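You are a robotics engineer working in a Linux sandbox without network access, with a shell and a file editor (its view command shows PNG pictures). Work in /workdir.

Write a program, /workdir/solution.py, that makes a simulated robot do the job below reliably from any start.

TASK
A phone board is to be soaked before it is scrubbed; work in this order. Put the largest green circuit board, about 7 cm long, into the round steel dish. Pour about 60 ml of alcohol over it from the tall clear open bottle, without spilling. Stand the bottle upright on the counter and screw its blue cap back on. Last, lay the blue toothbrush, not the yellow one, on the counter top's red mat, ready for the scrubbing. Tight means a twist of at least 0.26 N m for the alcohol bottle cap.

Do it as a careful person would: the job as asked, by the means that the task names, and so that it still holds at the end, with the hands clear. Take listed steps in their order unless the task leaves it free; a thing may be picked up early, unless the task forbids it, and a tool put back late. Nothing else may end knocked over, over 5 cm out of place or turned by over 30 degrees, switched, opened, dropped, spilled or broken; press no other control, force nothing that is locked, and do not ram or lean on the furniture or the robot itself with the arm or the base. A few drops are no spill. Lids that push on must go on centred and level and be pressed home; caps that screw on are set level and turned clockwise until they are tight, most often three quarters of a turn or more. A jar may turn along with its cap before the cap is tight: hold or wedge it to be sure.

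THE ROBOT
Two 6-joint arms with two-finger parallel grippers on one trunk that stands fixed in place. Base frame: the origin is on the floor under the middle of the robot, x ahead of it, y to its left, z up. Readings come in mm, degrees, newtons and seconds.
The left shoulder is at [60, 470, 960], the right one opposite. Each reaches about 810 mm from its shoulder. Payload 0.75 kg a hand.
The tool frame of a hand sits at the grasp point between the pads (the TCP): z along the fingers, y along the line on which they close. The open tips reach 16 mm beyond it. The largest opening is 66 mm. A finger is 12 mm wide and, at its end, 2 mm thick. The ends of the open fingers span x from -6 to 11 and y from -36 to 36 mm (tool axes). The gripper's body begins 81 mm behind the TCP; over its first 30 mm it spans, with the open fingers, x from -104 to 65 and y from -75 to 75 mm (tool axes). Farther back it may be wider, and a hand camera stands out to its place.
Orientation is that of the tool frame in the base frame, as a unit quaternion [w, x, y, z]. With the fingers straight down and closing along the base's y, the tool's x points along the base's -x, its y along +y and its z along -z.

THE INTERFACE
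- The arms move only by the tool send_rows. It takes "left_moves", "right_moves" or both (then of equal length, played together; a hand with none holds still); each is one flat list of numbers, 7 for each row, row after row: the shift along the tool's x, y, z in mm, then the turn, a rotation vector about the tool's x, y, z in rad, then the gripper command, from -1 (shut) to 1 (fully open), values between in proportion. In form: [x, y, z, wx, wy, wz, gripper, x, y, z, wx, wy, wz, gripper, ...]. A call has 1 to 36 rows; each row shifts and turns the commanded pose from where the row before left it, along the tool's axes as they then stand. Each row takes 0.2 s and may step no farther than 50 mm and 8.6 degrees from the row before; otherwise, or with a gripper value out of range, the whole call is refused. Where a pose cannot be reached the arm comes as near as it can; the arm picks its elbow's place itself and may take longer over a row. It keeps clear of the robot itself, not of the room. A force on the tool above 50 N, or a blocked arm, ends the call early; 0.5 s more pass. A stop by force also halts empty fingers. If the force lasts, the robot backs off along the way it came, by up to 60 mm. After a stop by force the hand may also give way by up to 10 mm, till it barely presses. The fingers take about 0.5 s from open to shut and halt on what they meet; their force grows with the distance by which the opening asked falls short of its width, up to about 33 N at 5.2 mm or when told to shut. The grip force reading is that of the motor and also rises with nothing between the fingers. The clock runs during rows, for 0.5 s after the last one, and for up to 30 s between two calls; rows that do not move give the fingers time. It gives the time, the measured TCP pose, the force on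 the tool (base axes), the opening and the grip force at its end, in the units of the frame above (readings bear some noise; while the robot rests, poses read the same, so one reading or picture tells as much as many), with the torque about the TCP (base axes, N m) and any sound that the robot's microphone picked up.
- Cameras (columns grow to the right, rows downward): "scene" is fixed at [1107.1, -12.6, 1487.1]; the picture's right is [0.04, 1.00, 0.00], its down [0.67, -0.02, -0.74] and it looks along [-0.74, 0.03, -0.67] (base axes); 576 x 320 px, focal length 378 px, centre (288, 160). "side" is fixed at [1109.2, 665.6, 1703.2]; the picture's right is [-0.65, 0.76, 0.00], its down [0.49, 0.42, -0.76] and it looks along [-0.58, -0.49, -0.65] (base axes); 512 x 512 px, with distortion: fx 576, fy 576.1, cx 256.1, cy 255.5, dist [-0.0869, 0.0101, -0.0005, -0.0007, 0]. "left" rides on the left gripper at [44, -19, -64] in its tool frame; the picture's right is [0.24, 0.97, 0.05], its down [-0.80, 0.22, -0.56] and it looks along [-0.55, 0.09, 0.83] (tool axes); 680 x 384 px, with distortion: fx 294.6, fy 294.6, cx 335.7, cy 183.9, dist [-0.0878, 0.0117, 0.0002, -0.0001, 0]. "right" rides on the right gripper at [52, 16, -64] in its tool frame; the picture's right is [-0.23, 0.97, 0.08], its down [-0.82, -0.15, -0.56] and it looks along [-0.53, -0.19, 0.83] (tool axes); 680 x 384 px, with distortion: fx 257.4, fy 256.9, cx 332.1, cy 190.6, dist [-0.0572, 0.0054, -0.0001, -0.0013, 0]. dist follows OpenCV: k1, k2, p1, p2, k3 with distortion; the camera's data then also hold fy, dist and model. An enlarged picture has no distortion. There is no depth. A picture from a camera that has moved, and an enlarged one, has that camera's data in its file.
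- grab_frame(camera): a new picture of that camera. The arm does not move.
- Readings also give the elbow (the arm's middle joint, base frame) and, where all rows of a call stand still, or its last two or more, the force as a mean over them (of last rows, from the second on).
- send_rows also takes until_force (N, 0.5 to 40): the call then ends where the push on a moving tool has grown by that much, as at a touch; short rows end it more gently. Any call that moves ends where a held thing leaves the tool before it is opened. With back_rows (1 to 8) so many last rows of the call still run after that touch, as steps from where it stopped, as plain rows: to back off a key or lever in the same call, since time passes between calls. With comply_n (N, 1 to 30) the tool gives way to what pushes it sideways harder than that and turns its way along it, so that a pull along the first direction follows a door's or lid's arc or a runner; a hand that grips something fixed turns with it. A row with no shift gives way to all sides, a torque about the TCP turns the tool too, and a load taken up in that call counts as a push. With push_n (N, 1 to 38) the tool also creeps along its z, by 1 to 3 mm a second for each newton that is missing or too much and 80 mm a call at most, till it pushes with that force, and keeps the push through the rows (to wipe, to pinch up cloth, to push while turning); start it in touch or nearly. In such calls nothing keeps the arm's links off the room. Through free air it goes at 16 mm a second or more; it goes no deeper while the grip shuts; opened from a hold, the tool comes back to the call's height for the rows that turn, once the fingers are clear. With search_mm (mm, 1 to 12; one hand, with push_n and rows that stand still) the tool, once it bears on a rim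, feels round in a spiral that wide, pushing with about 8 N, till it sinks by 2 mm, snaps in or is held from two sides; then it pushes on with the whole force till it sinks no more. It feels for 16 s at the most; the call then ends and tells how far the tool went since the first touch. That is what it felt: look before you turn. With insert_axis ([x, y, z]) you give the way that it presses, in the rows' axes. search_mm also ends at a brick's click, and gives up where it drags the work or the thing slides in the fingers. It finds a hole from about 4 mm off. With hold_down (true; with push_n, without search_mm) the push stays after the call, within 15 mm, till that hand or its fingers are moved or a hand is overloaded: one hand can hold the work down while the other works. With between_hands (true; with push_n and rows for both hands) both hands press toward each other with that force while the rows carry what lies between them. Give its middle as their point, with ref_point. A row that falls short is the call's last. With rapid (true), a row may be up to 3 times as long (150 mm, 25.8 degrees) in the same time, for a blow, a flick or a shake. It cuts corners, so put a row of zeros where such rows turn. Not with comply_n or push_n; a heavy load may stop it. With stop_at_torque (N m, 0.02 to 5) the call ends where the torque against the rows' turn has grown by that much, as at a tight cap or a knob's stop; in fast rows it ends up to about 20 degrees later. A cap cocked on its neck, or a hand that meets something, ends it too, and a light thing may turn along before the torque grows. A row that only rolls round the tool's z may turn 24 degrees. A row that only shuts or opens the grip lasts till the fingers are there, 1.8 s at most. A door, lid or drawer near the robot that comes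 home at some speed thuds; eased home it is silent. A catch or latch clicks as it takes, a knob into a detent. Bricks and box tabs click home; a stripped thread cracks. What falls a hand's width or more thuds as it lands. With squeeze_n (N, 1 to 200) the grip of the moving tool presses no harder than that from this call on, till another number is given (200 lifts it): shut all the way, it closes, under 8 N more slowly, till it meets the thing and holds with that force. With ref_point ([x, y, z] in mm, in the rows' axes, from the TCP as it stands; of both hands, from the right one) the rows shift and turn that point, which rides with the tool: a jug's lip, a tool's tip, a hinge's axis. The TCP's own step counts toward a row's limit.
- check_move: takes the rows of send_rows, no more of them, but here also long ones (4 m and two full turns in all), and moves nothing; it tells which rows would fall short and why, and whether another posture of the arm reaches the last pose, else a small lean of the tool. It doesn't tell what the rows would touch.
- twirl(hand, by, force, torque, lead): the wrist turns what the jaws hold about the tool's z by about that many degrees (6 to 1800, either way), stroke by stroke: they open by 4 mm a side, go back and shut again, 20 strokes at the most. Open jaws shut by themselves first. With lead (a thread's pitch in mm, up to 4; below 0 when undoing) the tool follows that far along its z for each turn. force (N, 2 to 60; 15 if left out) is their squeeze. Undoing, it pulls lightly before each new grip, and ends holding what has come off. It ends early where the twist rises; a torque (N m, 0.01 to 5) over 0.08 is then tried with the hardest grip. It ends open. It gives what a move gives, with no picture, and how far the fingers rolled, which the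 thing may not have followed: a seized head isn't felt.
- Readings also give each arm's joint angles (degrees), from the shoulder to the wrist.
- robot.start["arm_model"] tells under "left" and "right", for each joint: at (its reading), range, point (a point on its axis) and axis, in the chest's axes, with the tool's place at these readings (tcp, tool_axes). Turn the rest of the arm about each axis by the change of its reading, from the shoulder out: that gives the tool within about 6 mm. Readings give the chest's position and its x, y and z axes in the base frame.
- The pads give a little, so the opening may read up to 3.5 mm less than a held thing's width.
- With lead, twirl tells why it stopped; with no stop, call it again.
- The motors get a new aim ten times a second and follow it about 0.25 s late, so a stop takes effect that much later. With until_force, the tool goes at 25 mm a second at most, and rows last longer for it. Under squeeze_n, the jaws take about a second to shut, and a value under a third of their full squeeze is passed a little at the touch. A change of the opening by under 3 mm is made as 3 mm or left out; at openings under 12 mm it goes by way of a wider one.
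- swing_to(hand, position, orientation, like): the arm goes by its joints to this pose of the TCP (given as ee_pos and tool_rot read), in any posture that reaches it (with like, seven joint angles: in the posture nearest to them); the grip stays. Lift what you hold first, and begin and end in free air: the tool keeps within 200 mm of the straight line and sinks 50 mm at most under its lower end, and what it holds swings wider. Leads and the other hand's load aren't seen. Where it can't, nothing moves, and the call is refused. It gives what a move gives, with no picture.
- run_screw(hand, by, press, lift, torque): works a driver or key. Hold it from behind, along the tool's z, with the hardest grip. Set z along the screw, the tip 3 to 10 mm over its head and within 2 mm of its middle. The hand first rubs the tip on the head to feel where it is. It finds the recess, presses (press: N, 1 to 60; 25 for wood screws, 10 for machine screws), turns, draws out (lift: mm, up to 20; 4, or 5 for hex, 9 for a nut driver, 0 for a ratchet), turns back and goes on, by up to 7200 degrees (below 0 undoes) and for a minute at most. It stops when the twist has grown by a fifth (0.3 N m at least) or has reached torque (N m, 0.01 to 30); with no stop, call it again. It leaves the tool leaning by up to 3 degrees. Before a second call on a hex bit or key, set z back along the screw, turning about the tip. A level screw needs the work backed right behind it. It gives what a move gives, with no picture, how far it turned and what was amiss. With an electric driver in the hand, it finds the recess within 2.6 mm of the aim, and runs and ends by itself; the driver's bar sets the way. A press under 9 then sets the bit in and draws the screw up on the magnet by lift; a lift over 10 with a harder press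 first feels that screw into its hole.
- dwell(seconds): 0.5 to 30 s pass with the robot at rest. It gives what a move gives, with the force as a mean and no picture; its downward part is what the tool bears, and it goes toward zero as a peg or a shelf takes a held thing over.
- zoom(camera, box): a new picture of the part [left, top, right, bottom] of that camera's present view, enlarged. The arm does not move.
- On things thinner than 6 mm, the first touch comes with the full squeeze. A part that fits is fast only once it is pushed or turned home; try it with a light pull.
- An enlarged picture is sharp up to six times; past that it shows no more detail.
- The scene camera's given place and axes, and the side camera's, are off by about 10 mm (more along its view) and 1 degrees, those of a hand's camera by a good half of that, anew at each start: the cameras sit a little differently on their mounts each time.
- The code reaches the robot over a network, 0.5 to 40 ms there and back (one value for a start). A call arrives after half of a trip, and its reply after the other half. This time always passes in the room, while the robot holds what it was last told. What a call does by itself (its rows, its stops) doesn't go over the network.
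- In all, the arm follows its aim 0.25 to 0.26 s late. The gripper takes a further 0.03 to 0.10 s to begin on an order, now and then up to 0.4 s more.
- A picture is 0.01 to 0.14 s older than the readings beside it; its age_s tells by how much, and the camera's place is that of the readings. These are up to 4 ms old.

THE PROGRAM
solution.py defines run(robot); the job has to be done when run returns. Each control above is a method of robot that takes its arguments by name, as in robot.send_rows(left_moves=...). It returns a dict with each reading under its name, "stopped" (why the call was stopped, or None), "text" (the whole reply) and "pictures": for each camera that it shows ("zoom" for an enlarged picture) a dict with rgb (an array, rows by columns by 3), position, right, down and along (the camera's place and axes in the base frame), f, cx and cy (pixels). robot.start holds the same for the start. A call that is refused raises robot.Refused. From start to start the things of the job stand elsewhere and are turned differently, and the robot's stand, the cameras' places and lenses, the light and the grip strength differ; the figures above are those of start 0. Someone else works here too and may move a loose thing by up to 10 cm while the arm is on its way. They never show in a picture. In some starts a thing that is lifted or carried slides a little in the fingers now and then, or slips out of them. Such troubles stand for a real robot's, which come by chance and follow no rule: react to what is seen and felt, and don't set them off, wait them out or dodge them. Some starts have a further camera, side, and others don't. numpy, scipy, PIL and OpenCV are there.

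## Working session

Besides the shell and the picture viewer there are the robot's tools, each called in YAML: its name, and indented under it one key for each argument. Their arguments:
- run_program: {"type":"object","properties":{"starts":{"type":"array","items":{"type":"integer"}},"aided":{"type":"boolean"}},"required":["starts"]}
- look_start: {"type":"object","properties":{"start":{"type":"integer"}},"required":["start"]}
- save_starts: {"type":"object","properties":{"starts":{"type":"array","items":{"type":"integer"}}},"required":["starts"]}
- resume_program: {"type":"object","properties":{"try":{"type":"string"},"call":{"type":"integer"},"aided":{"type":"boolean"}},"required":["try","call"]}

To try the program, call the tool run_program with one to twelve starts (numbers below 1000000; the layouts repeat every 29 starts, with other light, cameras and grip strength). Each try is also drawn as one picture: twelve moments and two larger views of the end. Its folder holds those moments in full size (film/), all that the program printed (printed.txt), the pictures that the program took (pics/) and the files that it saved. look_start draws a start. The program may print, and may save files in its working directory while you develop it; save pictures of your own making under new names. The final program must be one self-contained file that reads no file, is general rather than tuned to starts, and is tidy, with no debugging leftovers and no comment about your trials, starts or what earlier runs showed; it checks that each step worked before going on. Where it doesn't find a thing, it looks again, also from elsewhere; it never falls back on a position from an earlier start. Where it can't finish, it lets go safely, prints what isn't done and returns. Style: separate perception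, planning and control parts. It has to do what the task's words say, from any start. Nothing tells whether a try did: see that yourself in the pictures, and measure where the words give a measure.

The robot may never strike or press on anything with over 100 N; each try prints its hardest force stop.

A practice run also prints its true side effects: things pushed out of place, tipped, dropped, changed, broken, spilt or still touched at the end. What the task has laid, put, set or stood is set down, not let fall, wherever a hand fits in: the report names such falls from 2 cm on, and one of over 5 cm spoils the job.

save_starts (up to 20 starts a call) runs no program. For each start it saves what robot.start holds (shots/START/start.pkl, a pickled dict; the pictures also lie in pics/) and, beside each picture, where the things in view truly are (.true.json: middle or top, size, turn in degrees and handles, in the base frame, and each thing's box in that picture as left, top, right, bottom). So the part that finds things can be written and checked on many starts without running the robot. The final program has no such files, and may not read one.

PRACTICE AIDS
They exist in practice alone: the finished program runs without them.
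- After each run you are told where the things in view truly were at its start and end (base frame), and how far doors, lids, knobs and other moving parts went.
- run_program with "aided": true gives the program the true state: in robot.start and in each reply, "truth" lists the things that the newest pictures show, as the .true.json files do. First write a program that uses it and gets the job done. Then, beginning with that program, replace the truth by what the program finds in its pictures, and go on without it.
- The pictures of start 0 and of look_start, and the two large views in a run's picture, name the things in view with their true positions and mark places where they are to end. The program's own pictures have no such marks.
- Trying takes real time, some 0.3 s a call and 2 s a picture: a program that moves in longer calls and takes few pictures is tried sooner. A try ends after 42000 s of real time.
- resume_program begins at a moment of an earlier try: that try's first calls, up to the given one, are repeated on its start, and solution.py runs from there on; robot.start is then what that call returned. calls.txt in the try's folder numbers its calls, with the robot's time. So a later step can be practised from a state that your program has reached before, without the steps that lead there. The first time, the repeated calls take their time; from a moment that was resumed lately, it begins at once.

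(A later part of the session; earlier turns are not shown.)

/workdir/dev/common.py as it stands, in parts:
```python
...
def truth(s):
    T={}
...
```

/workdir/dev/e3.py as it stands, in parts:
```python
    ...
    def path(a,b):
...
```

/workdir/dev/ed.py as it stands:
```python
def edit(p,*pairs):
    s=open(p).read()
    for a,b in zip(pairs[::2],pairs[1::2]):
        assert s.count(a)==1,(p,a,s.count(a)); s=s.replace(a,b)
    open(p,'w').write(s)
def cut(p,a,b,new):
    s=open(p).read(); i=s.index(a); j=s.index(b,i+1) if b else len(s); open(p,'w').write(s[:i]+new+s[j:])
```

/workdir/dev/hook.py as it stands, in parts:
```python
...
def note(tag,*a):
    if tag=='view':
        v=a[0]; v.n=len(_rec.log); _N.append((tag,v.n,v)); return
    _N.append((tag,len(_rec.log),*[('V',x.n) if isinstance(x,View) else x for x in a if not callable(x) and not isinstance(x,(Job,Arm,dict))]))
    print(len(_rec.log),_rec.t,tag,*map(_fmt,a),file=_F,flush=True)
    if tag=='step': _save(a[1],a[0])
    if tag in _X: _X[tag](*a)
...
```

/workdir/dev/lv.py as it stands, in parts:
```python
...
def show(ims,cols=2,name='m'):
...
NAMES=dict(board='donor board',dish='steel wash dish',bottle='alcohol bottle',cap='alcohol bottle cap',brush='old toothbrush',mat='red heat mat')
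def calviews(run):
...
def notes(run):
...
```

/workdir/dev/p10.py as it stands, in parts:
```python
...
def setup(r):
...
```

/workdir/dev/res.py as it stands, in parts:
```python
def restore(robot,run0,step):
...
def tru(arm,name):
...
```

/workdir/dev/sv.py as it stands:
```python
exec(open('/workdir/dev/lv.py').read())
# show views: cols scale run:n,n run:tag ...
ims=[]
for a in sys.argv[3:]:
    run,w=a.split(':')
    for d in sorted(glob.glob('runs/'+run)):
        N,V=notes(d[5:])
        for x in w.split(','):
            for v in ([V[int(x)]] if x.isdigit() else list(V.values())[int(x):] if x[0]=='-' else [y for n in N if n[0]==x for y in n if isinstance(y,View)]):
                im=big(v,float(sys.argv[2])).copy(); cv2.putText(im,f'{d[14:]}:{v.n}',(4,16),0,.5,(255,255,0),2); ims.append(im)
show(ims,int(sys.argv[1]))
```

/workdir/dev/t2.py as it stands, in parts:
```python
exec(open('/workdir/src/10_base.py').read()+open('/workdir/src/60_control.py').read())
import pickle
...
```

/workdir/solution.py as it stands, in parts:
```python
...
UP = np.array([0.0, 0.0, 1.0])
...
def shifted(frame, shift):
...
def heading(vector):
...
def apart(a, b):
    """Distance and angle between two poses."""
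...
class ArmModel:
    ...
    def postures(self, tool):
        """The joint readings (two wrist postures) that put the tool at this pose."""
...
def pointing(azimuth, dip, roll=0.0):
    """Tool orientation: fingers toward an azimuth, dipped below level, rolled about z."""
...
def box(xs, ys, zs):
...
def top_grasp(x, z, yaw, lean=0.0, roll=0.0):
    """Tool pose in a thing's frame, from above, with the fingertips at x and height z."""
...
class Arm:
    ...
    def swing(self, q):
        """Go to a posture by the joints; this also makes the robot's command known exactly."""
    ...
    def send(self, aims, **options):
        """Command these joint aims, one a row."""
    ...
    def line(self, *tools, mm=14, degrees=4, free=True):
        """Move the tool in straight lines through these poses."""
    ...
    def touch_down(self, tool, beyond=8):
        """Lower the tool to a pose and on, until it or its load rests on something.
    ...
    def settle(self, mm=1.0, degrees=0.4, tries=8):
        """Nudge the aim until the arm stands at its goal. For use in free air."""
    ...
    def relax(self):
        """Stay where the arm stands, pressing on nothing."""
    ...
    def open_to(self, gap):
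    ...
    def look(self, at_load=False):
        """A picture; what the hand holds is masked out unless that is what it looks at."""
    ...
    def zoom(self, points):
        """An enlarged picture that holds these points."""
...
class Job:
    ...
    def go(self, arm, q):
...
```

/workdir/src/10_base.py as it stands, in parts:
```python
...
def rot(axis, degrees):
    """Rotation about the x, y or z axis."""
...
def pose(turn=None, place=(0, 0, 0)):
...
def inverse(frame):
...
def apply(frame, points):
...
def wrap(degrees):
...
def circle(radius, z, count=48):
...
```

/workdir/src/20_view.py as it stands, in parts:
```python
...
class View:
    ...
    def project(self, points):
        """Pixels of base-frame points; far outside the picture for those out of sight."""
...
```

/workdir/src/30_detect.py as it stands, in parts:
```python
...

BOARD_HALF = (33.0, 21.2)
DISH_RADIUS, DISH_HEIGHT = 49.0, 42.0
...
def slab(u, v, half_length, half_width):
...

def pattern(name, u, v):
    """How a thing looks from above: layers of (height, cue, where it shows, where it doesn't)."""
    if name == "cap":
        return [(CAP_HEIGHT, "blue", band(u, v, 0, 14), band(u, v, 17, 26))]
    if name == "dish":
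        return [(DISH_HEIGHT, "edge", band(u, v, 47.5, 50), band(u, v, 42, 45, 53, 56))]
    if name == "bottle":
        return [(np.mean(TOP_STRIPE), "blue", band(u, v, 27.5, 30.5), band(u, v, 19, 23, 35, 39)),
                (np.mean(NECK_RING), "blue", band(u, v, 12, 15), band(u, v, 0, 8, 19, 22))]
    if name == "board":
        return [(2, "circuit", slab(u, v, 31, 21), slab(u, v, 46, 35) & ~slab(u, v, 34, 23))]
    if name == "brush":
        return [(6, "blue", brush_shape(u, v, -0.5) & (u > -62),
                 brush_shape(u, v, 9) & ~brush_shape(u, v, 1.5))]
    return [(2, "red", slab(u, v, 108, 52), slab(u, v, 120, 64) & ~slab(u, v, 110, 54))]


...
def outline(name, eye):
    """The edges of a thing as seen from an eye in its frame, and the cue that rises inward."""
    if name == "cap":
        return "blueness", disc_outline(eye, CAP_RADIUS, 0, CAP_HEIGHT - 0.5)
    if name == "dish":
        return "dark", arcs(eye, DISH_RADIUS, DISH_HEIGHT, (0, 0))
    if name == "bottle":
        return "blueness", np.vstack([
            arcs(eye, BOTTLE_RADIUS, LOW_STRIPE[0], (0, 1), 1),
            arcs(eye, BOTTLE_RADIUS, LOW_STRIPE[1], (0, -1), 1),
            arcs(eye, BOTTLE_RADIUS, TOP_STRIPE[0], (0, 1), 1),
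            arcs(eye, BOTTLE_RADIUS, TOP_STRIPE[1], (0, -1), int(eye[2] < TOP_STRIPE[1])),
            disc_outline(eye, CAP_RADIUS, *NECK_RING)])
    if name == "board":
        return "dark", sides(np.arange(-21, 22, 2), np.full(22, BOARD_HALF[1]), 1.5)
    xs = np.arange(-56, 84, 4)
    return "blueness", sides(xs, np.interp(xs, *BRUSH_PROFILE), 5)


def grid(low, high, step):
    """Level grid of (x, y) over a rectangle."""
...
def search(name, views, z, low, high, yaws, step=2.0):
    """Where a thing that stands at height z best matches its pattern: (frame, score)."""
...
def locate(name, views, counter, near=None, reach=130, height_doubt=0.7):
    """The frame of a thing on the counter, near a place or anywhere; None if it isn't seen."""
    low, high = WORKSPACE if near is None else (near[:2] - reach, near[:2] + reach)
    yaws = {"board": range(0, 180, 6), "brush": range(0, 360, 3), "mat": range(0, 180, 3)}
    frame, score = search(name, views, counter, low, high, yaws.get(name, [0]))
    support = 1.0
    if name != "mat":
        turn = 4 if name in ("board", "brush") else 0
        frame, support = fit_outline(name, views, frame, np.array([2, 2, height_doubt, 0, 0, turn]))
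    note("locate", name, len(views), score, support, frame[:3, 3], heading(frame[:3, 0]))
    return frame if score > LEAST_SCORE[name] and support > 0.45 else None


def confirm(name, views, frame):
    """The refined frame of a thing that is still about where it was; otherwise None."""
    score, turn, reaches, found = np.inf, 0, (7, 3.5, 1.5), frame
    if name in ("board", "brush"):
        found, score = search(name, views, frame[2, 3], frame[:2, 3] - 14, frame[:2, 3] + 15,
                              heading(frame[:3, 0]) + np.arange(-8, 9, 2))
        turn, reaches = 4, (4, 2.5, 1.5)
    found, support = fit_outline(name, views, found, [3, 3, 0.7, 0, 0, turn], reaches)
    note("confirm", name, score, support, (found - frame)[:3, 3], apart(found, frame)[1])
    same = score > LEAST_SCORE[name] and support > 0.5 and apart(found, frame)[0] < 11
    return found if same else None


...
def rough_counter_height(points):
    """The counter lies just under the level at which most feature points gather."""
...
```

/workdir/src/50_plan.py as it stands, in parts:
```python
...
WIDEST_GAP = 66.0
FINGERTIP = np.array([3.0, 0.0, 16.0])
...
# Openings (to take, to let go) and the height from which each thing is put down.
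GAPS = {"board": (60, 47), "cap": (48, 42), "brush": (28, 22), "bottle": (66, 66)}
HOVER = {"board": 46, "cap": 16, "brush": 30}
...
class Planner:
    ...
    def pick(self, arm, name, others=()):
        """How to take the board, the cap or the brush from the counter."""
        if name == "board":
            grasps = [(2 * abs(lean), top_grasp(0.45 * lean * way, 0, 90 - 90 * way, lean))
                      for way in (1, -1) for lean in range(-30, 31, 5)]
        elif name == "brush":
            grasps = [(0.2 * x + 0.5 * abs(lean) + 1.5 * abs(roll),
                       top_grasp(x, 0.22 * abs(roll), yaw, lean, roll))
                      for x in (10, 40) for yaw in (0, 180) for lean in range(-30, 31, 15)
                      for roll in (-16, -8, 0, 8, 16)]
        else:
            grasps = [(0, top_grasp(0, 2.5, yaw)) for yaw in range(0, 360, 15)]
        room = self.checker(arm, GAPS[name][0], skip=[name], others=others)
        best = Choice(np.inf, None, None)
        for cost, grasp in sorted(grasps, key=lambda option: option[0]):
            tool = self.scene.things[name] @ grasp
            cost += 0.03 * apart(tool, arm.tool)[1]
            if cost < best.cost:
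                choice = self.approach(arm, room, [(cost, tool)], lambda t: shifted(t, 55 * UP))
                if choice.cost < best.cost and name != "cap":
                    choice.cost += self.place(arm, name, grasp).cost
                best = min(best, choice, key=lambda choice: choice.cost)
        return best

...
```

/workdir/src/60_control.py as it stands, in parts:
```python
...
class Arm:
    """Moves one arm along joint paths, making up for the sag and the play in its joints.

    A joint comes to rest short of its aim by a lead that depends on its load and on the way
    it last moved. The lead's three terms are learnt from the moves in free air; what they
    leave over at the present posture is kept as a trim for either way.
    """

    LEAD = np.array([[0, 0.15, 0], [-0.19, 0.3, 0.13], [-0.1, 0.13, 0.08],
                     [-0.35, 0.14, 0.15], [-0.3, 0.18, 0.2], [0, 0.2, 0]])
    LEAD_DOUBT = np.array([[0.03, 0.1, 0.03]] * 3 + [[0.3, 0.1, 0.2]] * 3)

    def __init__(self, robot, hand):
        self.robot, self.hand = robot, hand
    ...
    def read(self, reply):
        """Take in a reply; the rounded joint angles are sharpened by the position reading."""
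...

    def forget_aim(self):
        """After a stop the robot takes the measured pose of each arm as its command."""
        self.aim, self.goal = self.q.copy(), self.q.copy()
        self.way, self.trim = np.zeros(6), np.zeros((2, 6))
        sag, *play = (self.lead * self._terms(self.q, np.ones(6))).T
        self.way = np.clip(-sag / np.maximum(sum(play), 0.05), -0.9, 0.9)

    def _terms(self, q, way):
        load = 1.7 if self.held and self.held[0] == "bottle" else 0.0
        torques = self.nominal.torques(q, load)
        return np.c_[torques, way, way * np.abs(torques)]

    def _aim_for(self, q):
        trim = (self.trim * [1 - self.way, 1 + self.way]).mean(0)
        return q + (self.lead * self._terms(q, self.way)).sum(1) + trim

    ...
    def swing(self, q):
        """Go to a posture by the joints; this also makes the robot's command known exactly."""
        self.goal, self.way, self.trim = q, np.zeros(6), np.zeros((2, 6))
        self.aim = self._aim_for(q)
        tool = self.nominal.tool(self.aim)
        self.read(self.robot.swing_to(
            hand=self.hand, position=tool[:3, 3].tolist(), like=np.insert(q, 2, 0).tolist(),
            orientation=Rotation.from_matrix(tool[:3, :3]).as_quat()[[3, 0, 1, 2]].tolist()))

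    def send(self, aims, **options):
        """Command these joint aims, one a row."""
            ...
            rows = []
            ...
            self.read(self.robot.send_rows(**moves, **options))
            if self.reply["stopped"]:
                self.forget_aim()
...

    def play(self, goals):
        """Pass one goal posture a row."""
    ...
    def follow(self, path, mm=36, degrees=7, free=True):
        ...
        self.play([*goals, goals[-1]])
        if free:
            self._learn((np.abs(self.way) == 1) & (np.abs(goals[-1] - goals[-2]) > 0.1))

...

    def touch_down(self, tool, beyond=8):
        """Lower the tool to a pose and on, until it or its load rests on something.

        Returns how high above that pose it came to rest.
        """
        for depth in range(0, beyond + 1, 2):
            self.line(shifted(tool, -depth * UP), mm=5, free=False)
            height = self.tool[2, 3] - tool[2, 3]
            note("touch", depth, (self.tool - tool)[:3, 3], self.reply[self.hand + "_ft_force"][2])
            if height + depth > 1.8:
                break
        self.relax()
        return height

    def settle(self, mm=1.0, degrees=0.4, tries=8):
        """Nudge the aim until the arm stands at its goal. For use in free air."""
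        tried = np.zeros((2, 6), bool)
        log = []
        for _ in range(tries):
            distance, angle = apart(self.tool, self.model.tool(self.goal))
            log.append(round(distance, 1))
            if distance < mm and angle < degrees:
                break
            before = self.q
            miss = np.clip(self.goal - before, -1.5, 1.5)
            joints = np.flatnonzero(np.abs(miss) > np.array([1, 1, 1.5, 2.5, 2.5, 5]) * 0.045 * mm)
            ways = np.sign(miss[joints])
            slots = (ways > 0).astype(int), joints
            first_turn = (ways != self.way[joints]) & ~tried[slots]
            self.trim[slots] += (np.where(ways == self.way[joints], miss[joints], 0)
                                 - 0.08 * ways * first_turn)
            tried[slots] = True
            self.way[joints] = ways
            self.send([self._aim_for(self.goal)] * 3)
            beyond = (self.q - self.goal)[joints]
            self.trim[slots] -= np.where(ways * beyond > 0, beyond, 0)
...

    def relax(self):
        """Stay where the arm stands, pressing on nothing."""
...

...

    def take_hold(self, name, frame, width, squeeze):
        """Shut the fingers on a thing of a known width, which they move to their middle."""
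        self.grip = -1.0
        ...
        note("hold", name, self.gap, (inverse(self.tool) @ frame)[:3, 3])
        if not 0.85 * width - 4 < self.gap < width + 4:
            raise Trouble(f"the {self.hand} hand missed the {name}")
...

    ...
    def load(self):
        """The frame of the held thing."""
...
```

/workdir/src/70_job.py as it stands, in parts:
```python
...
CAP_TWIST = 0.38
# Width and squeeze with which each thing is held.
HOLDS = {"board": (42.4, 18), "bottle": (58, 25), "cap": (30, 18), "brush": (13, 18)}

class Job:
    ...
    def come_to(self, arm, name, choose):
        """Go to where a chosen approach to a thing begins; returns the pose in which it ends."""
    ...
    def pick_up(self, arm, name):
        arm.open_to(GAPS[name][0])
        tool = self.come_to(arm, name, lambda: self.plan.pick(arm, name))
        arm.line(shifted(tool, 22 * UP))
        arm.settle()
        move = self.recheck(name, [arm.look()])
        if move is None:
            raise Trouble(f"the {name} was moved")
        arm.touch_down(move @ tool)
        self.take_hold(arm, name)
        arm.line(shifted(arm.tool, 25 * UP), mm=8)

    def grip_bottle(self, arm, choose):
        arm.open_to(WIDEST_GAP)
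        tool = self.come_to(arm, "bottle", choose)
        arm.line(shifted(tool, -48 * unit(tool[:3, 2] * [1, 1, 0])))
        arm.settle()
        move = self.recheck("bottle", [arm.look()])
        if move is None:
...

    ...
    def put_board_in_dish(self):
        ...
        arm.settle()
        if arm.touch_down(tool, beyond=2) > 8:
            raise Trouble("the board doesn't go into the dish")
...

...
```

View /workdir/tmp/m.png

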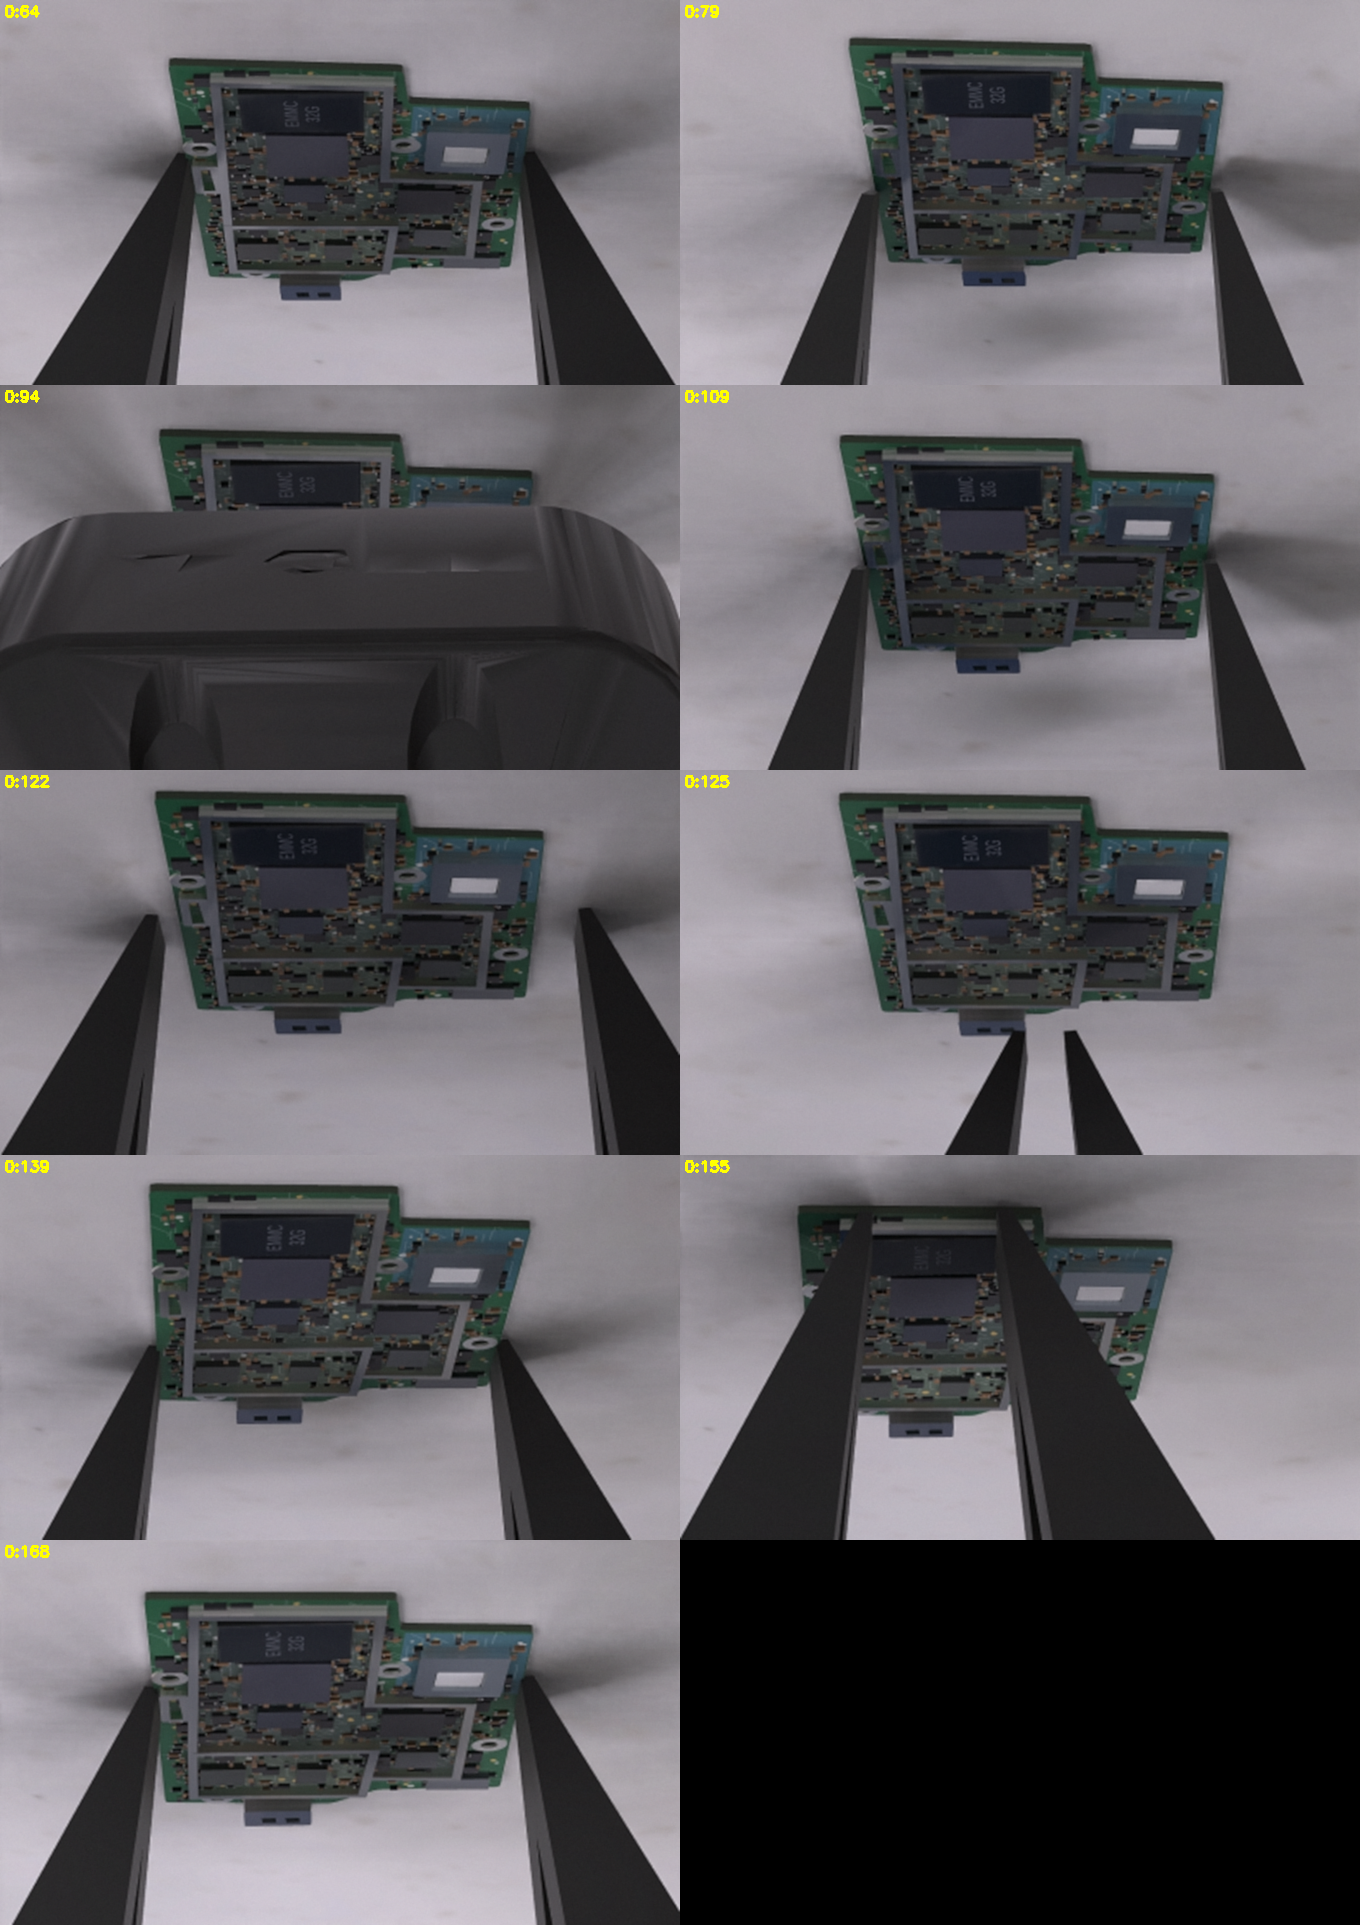

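```bash
cd /workdir && python - <<'E'
exec(open('/workdir/dev/lv.py').read()); sys.path.insert(0,'dev'); from common import truth
print(truth(0)['repair counter'])
for s in range(29):
    T=truth(s); c=T['repair counter']; C=pose(rot('z',c['yaw']-90),c['top']); E=C@pose(None,[-c['size'][1]/2,0,0]); f=lambda n:apply(inverse(E),T[NAMES[n]]['centre'])[:2].round()
    b=f('board'); print(s,'edge',apply(E,[0,b[1],0])[:2].round(),'board',b,round(wrap(T['donor board']['yaw']-c['yaw']+90)),'dish',f('dish'),end=' | ' if s%2==0 else '\n')
N,V=notes('013_start0'); v=V[55]; F=pose(rot('z',-119),[444,333,782]); F=confirm('board',[v],F)
g=grid((-40,-28),(40,28),.08); ims=[]
N,V=notes('012_start21'); 
st,log=pickle.load(open('runs/013_start0/log.pkl','rb'))
px=v.project(apply(F,np.insert(g,2,2,axis=-1))).astype(np.float32); im=cv2.remap(v.rgb,px,None,cv2.INTER_CUBIC).transpose(1,0,2)[::-1].copy()
for x in range(-40,40,5):
    for y in range(-25,26,5): cv2.circle(im,(int((x+40)/.08),int((28-y)/.08)),3 if x==y==0 else 1,(255,0,0),-1)
show([im],1)
E
```

```text
{'name': 'repair counter', 'top': [699.0, 156.0, 782.0], 'size': [1444.0, 693.0], 'yaw': 94.0, 'box': [-8, 188, 520, 515]}
0 edge [340. 325.] board [104. 194.] -123 dish [ 148. -146.] | 1 edge [302. 247.] board [136. 117.] 122 dish [96. 11.]
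2 edge [286. 349.] board [ 61. 202.] 119 dish [146. -54.] | 3 edge [263. 265.] board [15. 85.] 157 dish [ 66. -65.]
4 edge [341. 190.] board [110.  58.] -156 dish [ 129. -115.] | 5 edge [374. 253.] board [ 79. 202.] 66 dish [101. -45.]
6 edge [281. 299.] board [ 57. 180.] -7 dish [ 52. -71.] | 7 edge [253. 315.] board [ 89. 175.] -40 dish [175.  46.]
8 edge [348. 354.] board [ 62. 208.] -95 dish [ 47. -20.] | 9 edge [320. 173.] board [17. 85.] 161 dish [122.  32.]
10 edge [285. 281.] board [ 81. 127.] 114 dish [ 45. -52.] | 11 edge [283. 288.] board [ 36. 239.] 132 dish [42. -3.]
12 edge [315. 161.] board [ 8. 42.] 67 dish [  55. -121.] | 13 edge [265. 324.] board [ 26. 176.] 90 dish [  92. -127.]
14 edge [289.  74.] board [ 77. -27.] 95 dish [165.  43.] | 15 edge [365. 255.] board [108. 132.] -50 dish [  44. -143.]
16 edge [261. 342.] board [ 55. 142.] -36 dish [150. -60.] | 17 edge [349. 249.] board [ 76. 157.] -48 dish [110.  52.]
18 edge [329. 159.] board [29. 55.] -132 dish [ 95. -43.] | 19 edge [289. 222.] board [85. 87.] -12 dish [ 171. -106.]
20 edge [255. 420.] board [ 34. 228.] -99 dish [128.  10.] | 21 edge [276. 194.] board [134.  67.] 96 dish [178. -56.]
22 edge [315. 272.] board [ 46. 167.] 47 dish [110.  14.] | 23 edge [325. 254.] board [ 19. 141.] -77 dish [87.  6.]
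24 edge [271. 331.] board [ 38. 250.] 126 dish [169.  67.] | 25 edge [309. 159.] board [32. 67.] 0 dish [150. -25.]
26 edge [306. 278.] board [  6. 143.] 59 dish [ 43. -75.] | 27 edge [320. 137.] board [68. 64.] -46 dish [  30. -115.]
28 edge [307. 246.] board [ 71. 198.] 47 dish [ 73. -66.] | 
```

View /workdir/tmp/m.png

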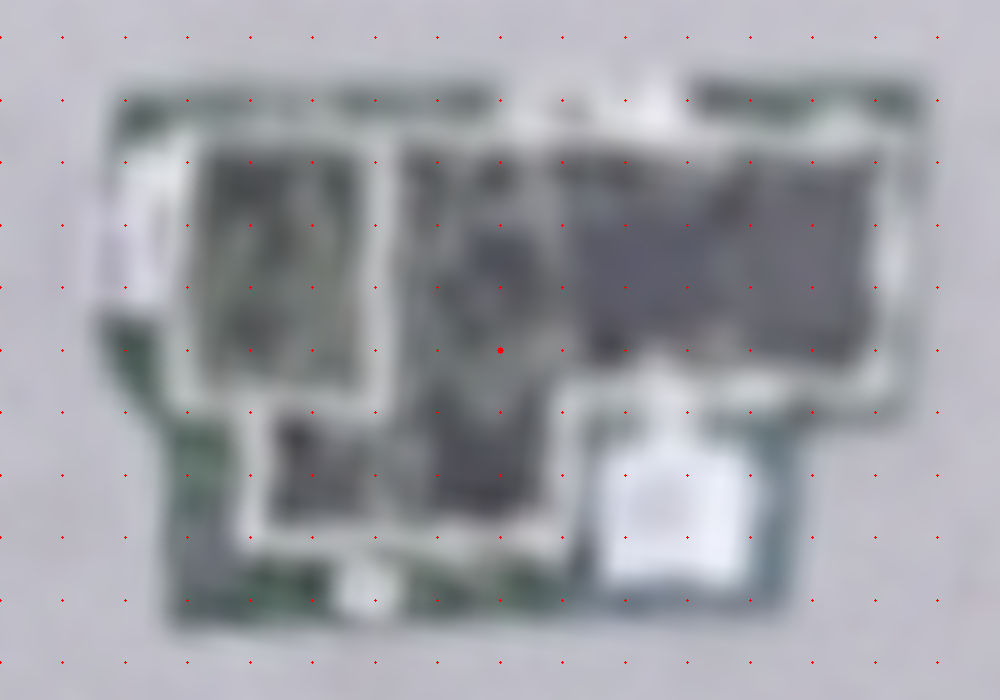

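```bash
cd /workdir && cat > dev/e6.py <<'E'
def _run(robot):
    job=restore(robot,'013','put_board_in_dish'); L=job.left; R=job.right; T=lambda:tru(L,'donor board'); Z=job.scene.counter
    def over(x,lean,gap,y=0,z=0,see=True):
        L.open_to(60); L.look(); L.open_to(gap); t=T(); F=pose(rot('z',t[3]),[*t[:2],Z]); flip=1 if F[0,0]-F[1,0]>0 else -1
        G=shifted(top_grasp(x,z,90-90*flip,lean),[0,y,0])
        job.go(L,L.model.postures(shifted(F@G,(22-z)*UP))[0]); C=confirm('board',[L.look()],F) if see else None; F=F if C is None else C; job.scene.things['board']=F
        L.line(shifted(F@G,(8-z)*UP)); L.settle(.6); return F@G
    def trial(name,sq,move):
        t0=T(); lost=0
        try:
            L.grip=-1.; L.send([L.aim]*6,squeeze_n=float(sq)); print(name,L.gap,L.reply['left_finger_force'],T()-t0,end=' '); a=L.tool; note('side',L.zoom(apply(L.tool,box((-35,35),(-30,30),(5,16))))); t0=T()
            L.line(a@pose(None,move) if len(move) else shifted(a,14*UP),mm=3,free=False); L.send([L.aim]*10); print(L.gap,(L.tool-a)[:3,3],T()-t0); L.line(a,mm=5,free=False)
        except Trouble as e: print('lost',T()-t0); lost=1
        L.grip=.6; L.send([L.aim]*4,squeeze_n=200); L.line(shifted(L.tool,40*UP),free=not lost)
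        if lost: L.swing(L.q)
    print(L.touch_down(over(-10,0,56))); trial('along',7,[10,0,0])
    print(L.touch_down(over(-7,0,38,.5))); trial('frame',7,[])
    print(L.touch_down(over(-7,0,38,.5))); trial('frame',18,[])
    print(L.touch_down(over(-7,15,38,.5))); trial('frame lean',10,[])
    # drag by pressing on top
    tool=over(2,0,14,4,3); print(L.touch_down(tool)); F=job.scene.things['board']; g=inverse(F)@shifted(L.tool,-1.5*UP); L.line(F@g,free=False)
    L.line(pose(rot('z',-176+180*0),[340+45,325,Z])@g,mm=6,degrees=4,free=False); print('drag',T(),L.tool[:3,3],L.reply['left_ft_force'])
    d=T()[0]-(340+6); L.line(shifted(L.model.tool(L.goal),[-d,0,0]),mm=4,free=False); print('drag',T()); L.relax(); L.line(shifted(L.tool,25*UP),mm=5); print(T())
    L.line(over(19,0,56,0,-5,False),mm=4,free=False); print(L.tool[2,3]-Z-16); trial('deep',10,[])
E
cat src/*.py dev/hook.py dev/res.py dev/e6.py > solution.py
```

```text
(no output)
```

resume_program:
  try: "013_start0"
  call: 52
  aided: true

```text
start 0: the program ran to its end; ended at 275 s after 129 calls; force stops 0; side effects: none; picture: runs/014_start0/film.png
truly, at the start (base frame, mm): donor board middle [444.0, 333.0, 784.0], turned -119.0 degrees; steel wash dish middle [511.0, -4.0, 803.0], turned 31.0 degrees; alcohol bottle middle [395.0, -82.0, 856.0], turned 21.0 degrees; repair counter top [699.0, 156.0, 782.0], turned 94.0 degrees; old toothbrush middle [413.0, -293.0, 789.0], turned -108.0 degrees; red heat mat top [659.0, -93.0, 784.0], turned 96.0 degrees; alcohol bottle cap middle [436.0, -152.0, 790.0], turned 58.0 degrees; dispenser dish middle [697.0, -317.0, 881.0], slid to -0.0 (shut 0.0, open 5.0)
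truly, at the end (base frame, mm): donor board middle [376.0, 316.0, 784.0], turned -145.0 degrees; steel wash dish middle [511.0, -4.0, 803.0], turned 31.0 degrees; alcohol bottle middle [395.0, -82.0, 856.0], turned 21.0 degrees; repair counter top [699.0, 156.0, 782.0], turned 94.0 degrees; old toothbrush middle [413.0, -293.0, 789.0], turned -108.0 degrees; red heat mat top [659.0, -93.0, 784.0], turned 96.0 degrees; screen warmer plug middle [644.0, 322.0, 815.0], turned 94.0 degrees; cell charger plug middle [638.0, 411.0, 815.0], turned 94.0 degrees; UV lamp plug middle [633.0, 498.0, 815.0], turned 94.0 degrees; black glue cap middle [618.0, 144.0, 794.0], turned -86.0 degrees; black glue tube middle [621.0, 104.0, 789.0], turned -86.0 degrees; clear glue cap middle [653.0, 146.0, 794.0], turned -86.0 degrees; cell charger cord middle [712.0, 427.0, 803.0]; clear glue tube middle [656.0, 106.0, 789.0], turned -86.0 degrees; screen warmer cord middle [729.0, 271.0, 797.0]; alcohol bottle cap middle [436.0, -152.0, 790.0], turned 58.0 degrees
truly, parts that move: dispenser dish slides from 0 (shut) to 5 (open) mm: -0 at the start, -0 to -0 on the way, -0 at the end; earpiece drawer slides from 0 (shut) to 90 (open) mm: -0 at the start, -0 to -0 on the way, -0 at the end; motor drawer slides from 0 (shut) to 90 (open) mm: 0 at the start, 0 to 0 on the way, 0 at the end; ringer drawer slides from 0 (shut) to 90 (open) mm: 0 at the start, 0 to 0 on the way, 0 at the end; shield drawer slides from 0 (shut) to 90 (open) mm: 0 at the start, 0 to 0 on the way, 0 at the end; sim tray drawer slides from 0 (shut) to 90 (open) mm: 0 at the start, 0 to 0 on the way, 0 at the end
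2.656853360284572
along 0.0 4.7 [0. 0. 0. 0. 0.] 0.0 [3.  8.1 1. ] [0. 0. 0. 0. 0.]
0.7314448442136836
frame 32.1 8.1 [ 1. -1.  0.  1.  0.] 32.1 [-0.9  0.5 12.6] [-1.  1. 12.  0.  0.]
0.47493585083611833
frame 31.7 15.3 [2. 1. 0. 2. 0.] 31.7 [ 1.5  0.8 12.2] [ 1.  0. 12.  0.  0.]
0.46625328901154717
frame lean 32.3 7.6 [1. 0. 0. 0. 0.] 32.3 [ 0.8  1.5 12.8] [ 1.  1. 13.  0.  0.]
-1.090130683913003
drag [ 392.  324.  784. -160.    0.] [380.6 320.5 800. ] [11.0, -5.3, -3.9]
drag [ 361.  330.  784. -144.    0.]
[ 361.  330.  784. -144.    0.]
0.19364292395346183
deep 46.4 9.2 [ 0.  2.  0. -1.  0.] 0.0 [-2.8  2.3 13. ] [ 0.  4.  0. -1.  0.]
```

```bash
cd /workdir && grep -E "touch|settle" runs/014_start0/notes.txt runs/013_start0/notes.txt | cut -d: -f2; python dev/sv.py 2 1 014_start0:side; python - <<'E'
import sys; sys.path.insert(0,'dev'); from common import truth
for n in ('donor board','alcohol bottle cap','old toothbrush'): print([truth(s)[n]['tilt'] for s in range(40)])
E
```

```text
10 102.8 settle [1.4, 2.5, 1.6, 1.3, 0.4]
11 104.3 touch 0 [-0.4  0.1  2.7] 5.40
32 133.1 settle [1.3, 1.1, 0.7, 1.1, 0.7, 1.8, 0.8, 0.4]
33 134.6 touch 0 [1.1 0.3 0.9] 6.00
34 135.9 touch 2 [1.7 0.1 0.7] 9.00
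56 163.0 settle [2.2, 2.4, 1.8, 1.8, 2.0, 1.3, 2.3, 0.7]
57 164.5 touch 0 [ 0.1 -1.   0.4] 10.60
58 165.8 touch 2 [ 1.1 -1.2  0.5] 14.40
76 188.6 settle [1.2, 1.0, 2.1, 1.2, 0.4]
77 190.1 touch 0 [ 0.7 -0.6  0.6] 8.20
78 191.5 touch 2 [ 1.  -0.6  0.5] 8.90
100 220.8 settle [1.0, 0.7, 0.5, 1.2, 1.3, 0.9, 0.9, 0.9]
101 222.3 touch 0 [-2.  -0.4 -0.8] 5.50
102 223.6 touch 2 [-1.7 -0.6 -1. ] 9.10
103 224.9 touch 4 [-1.4 -0.5 -1.1] 13.90
121 256.9 settle [2.2, 2.3, 1.2, 1.0, 1.3, 1.2, 1.3, 0.2]
59 118.1 touch 0 [-0.3  0.   0.3] 8.50
60 119.4 touch 2 [-0.2 -0.1  0.2] 10.00
74 136.0 touch 0 [1.  1.2 0.6] 6.20
75 137.3 touch 2 [1.1 1.2 0.6] 7.80
89 154.7 touch 0 [0.4 1.4 0.2] 5.50
90 156.0 touch 2 [ 0.6  1.5 -0. ] 9.90
104 173.9 touch 0 [0.3 0.7 0.4] 5.80
105 175.2 touch 2 [0.6 0.6 0.4] 9.10
134 219.9 touch 0 [-0.3 -0.8  0.1] 7.60
135 221.3 touch 2 [-0.3 -0.8  0. ] 11.10
150 239.6 touch 0 [0.2 1.4 0.6] 8.10
151 240.9 touch 2 [1.  0.9 0.5] 13.30
[0, 0, 0, 0, 0, 0, 0, 0, 0, 0, 0, 0, 1, 0, 0, 0, 0, 0, 0, 0, 0, 0, 0, 0, 0, 0, 1, 0, 0, 0, 0, 0, 0, 0, 0, 0, 0, 0, 0, 0]
[0, 0, 0, 0, 0, 0, 0, 0, 0, 0, 0, 0, 0, 0, 0, 0, 0, 0, 0, 0, 0, 0, 0, 0, 0, 0, 0, 0, 0, 0, 0, 0, 0, 0, 0, 0, 0, 0, 0, 0]
[0, 0, 0, 0, 0, 0, 0, 0, 0, 0, 0, 0, 0, 0, 0, 0, 0, 0, 0, 0, 0, 0, 0, 0, 0, 0, 0, 0, 0, 0, 0, 0, 0, 0, 0, 0, 0, 0, 0, 0]
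```

View /workdir/tmp/m.png

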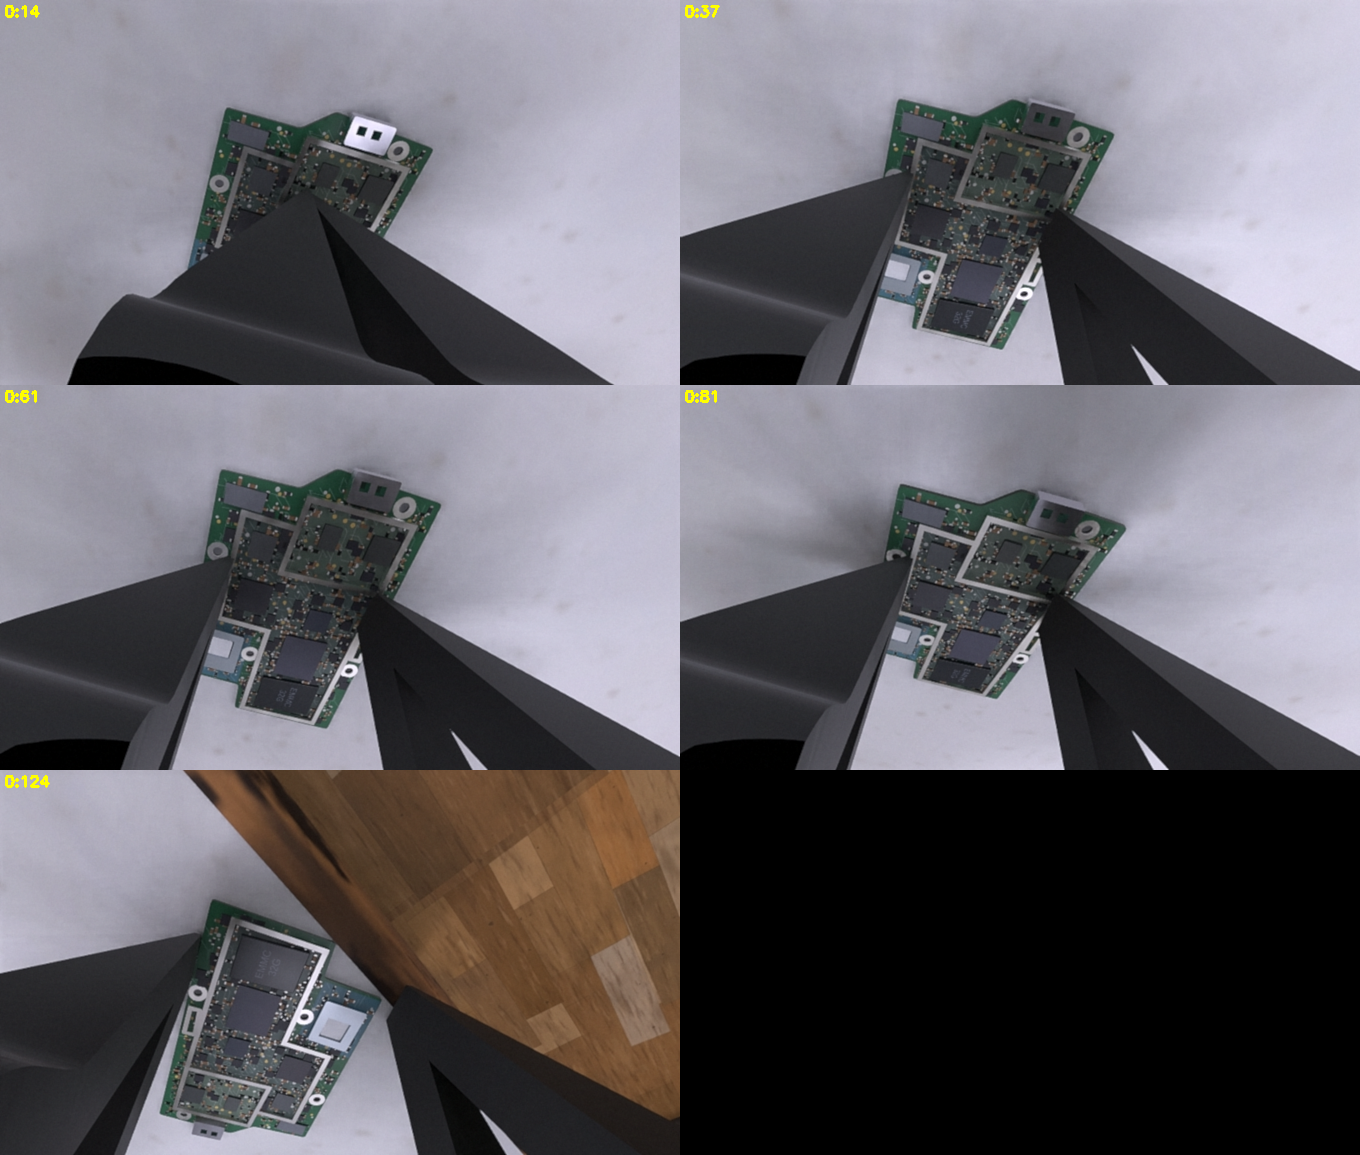

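```bash
cd /workdir && python - <<'E'
exec(open('dev/ed.py').read())
edit('src/30_detect.py',
'''def pattern(name''','''def board_shape(u, v, margin):
    """The board is a rectangle with two corners of one long side cut out."""
    return (slab(u + 1.5, v, 25 + margin, BOARD_HALF_WIDTH + margin)
            | slab(u - 1.5, v - 8, 32.5 + margin, 13.3 + margin))


def pattern(name''',
'''slab(u, v, 31, 21), slab(u, v, 46, 35) & ~slab(u, v, 34, 23))]''','''board_shape(u, v, 0),
                 board_shape(u, v, 12) & ~board_shape(u, v, 2))]''',
'BOARD_HALF = (33.0, 21.2)','BOARD_HALF_WIDTH = 21.2','BOARD_HALF[1]), 1.5)','BOARD_HALF_WIDTH), 1)',
'"board": range(0, 180, 6)','"board": range(0, 360, 6)',
'''        found, score = search(name, views, frame[2, 3], frame[:2, 3] - 14, frame[:2, 3] + 15,
                              heading(frame[:3, 0]) + np.arange(-8, 9, 2))
''','''        yaws = heading(frame[:3, 0]) + np.arange(-8, 9, 2)
        found, score = search(name, views, frame[2, 3], frame[:2, 3] - 14, frame[:2, 3] + 15,
                              [*yaws, *(yaws + 180)] if name == "board" else yaws)
''')
edit('src/50_plan.py','"board": (60, 47)','"board": (38, 38)',
'''top_grasp(0.45 * lean * way, 0, 90 - 90 * way, lean))
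                      for way in (1, -1) for lean in range(-30, 31, 5)]''','''top_grasp(0.15 * lean * way - 5, 1, 90 - 90 * way, lean))
                      for way in (1, -1) for lean in range(-25, 26, 5)]''',
'''"""How to take the board, the cap or the brush from the counter."""''','''"""How to take the board, the cap or the brush from the counter.

        The board's own edge is too thin to pinch, so it is taken by its raised shield frame.
        The cap is taken with its axis on that of the wrist.
        """''',
'top_grasp(0, 2.5, yaw)) for yaw in range(0, 360, 15)]','''pose(pointing(yaw, 90), (FINGERTIP[2] + 3) * UP))
                      for yaw in range(0, 360, 15)]''')
cut('src/60_control.py','    def forget_aim','    def _terms','''    def forget_aim(self):
        """After a stop the robot holds each arm where it is, so its aim can only be guessed."""
        self.goal, self.way, self.trim = self.q.copy(), np.zeros(6), np.zeros(6)
        self.aim, self.aim_known = self._aim_for(self.q), False

''')
cut('src/60_control.py','    def touch_down','    def relax','''    def touch_down(self, tool, beyond=8):
        """Lower the tool to a pose and on, until it or its load rests on something.

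        Returns how high above that pose it came to rest.
        """
        height = np.inf
        for depth in range(0, beyond + 1, 2):
            self.line(shifted(tool, -depth * UP), mm=5, free=False)
            before, height = height, self.tool[2, 3] - tool[2, 3]
            note("touch", depth, (self.tool - tool)[:3, 3], self.reply[self.hand + "_ft_force"][2])
            if height + depth > 2.2 and before - height < 0.6:
                break
        self.relax()
        return height

    def settle(self, mm=1.0, degrees=0.4):
        """Trim the aim until the arm stands at its goal. For use in free air.

        A joint that has gone too far is taken back and comes again from the same side.
        """
        goal, log = self.goal, []
        for _ in range(5):
            distance, angle = apart(self.tool, self.model.tool(goal))
            log.append(round(distance, 1))
            if distance < mm and angle < degrees:
                break
            miss = np.clip(goal - self.q, -1.5, 1.5)
            way = np.where(np.abs(self.way) == 1, self.way, np.sign(miss))
            beyond = miss * way < -0.04 * np.array([1, 1, 1.5, 2.5, 2.5, 5])
            self.trim += miss * (way == self.way)
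            self.way = way
            self.play([goal - back * way * beyond for back in (0.3, 0.3, 0.15, 0, 0)])
        note("settle", log)

''')
edit('src/60_control.py',
'''        trim = (self.trim * [1 - self.way, 1 + self.way]).mean(0)
        return q + (self.lead * self._terms(q, self.way)).sum(1) + trim''','''        return q + (self.lead * self._terms(q, self.way)).sum(1) + self.trim''',
'''q, np.zeros(6), np.zeros((2, 6))
        self.aim = self._aim_for(q)''','''q, np.zeros(6), np.zeros(6)
        self.aim, self.aim_known = self._aim_for(q), True''',
'kept as a trim for either way.','kept as a trim.',
'        if free:','        if free and self.aim_known:',
'''            if self.reply["stopped"]:''','''            note("sent", self.hand, self.aim, self.q, self.goal, self.way)
            if self.reply["stopped"]:''',
'def take_hold(self, name, frame, width, squeeze):','def take_hold(self, name, frame, gaps, squeeze):',
'on a thing of a known width, which they move to their middle.','on a thing, which they move to their middle; check their gap.',
'0.85 * width - 4 < self.gap < width + 4','gaps[0] < self.gap < gaps[1]')
edit('src/70_job.py',
'''# Width and squeeze with which each thing is held.
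HOLDS = {"board": (42.4, 18), "bottle": (58, 25), "cap": (30, 18), "brush": (13, 18)}''','''# The gaps that show a good grip on each thing, and the squeeze in N.
HOLDS = {"board": ((30, 34.5), 10), "bottle": ((47, 60), 25), "cap": ((24, 32), 18),
         "brush": ((6, 18), 18)}''',
'''        arm.open_to(GAPS[name][0])
        tool = self.come_to(arm, name, lambda: self.plan.pick(arm, name))
        arm.line(shifted(tool, 22 * UP))
        arm.settle()
''','''        arm.open_to(WIDEST_GAP)
        tool = self.come_to(arm, name, lambda: self.plan.pick(arm, name))
        arm.open_to(GAPS[name][0])
        arm.line(shifted(tool, 22 * UP))
''',
'''        arm.touch_down(move @ tool)
        self.take_hold''','''        arm.line(shifted(move @ tool, 7 * UP), mm=6)
        arm.settle(0.8)
        if name == "cap":
            arm.line(move @ tool, mm=4)
            arm.settle(0.6)
        else:
            arm.touch_down(move @ tool)
        self.take_hold''','beyond=2) > 8','beyond=4) > 8')
edit('dev/hook.py',"    print(len(_rec.log)","    if tag!='sent': print(len(_rec.log)")
E
cat > dev/p11.py <<'E'
exec(open('/workdir/dev/lv.py').read())
for r in sys.argv[1:]:
    V,T,M=calviews('008_start'+r); o=T['donor board']; z=rough_counter_height(np.load(f'runs/008_start{r}/X.npy')); c=np.array(o['centre'][:2])
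    print(r,[round(float(search('board',V,z,c-20,c+20,o['yaw']+d+np.arange(-6,7,3))[1]),2) for d in (0,180)],end='; ')
E
export OMP_NUM_THREADS=1; python dev/p11.py 0 1 4 5 7 8 12 14 17 19 20 21 & python - <<'E'
import sys; sys.argv=['']; __name__='x'; exec(open('dev/p10.py').read())
for r in range(29):
    L,R,S,P=setup(r); c=P.pick(L,'board'); print(r,round(c.cost) if c.q is not None else None,c.q is not None and int(np.degrees(np.arccos(min(1,-c.tool[2,2])))+.5),end=' | ')
E
wait; cat src/*.py dev/hook.py dev/x1.py > solution.py
```

```text
0 42 20 | 1 12 0 | 2 0 0 | 3 16 5 | 4 15 5 | 5 23 5 | 6 2 0 | 7 1 0 | 8 1 0 | 9 1 0 | 10 0 0 | 11 0 0 | 12 2 0 | 13 36 0 | 14 7 0 | 15 9 0 | 16 1 0 | 17 0 0 | 18 2 0 | 19 10 0 | 20 74 15 | 21 1 0 | 22 3 0 | 23 1 0 | 24 0 0 | 25 2 0 | 26 2 0 | 27 2 0 | 28 3 0 | 0 [0.75, 0.7]; 1 [0.72, 0.66]; 4 [0.73, 0.66]; 5 [0.78, 0.7]; 7 [0.79, 0.72]; 8 [0.81, 0.74]; 12 [0.6, 0.56]; 14 [0.8, 0.73]; 17 [0.7, 0.61]; 19 [0.68, 0.63]; 20 [0.81, 0.74]; 21 [0.76, 0.7]; 
```

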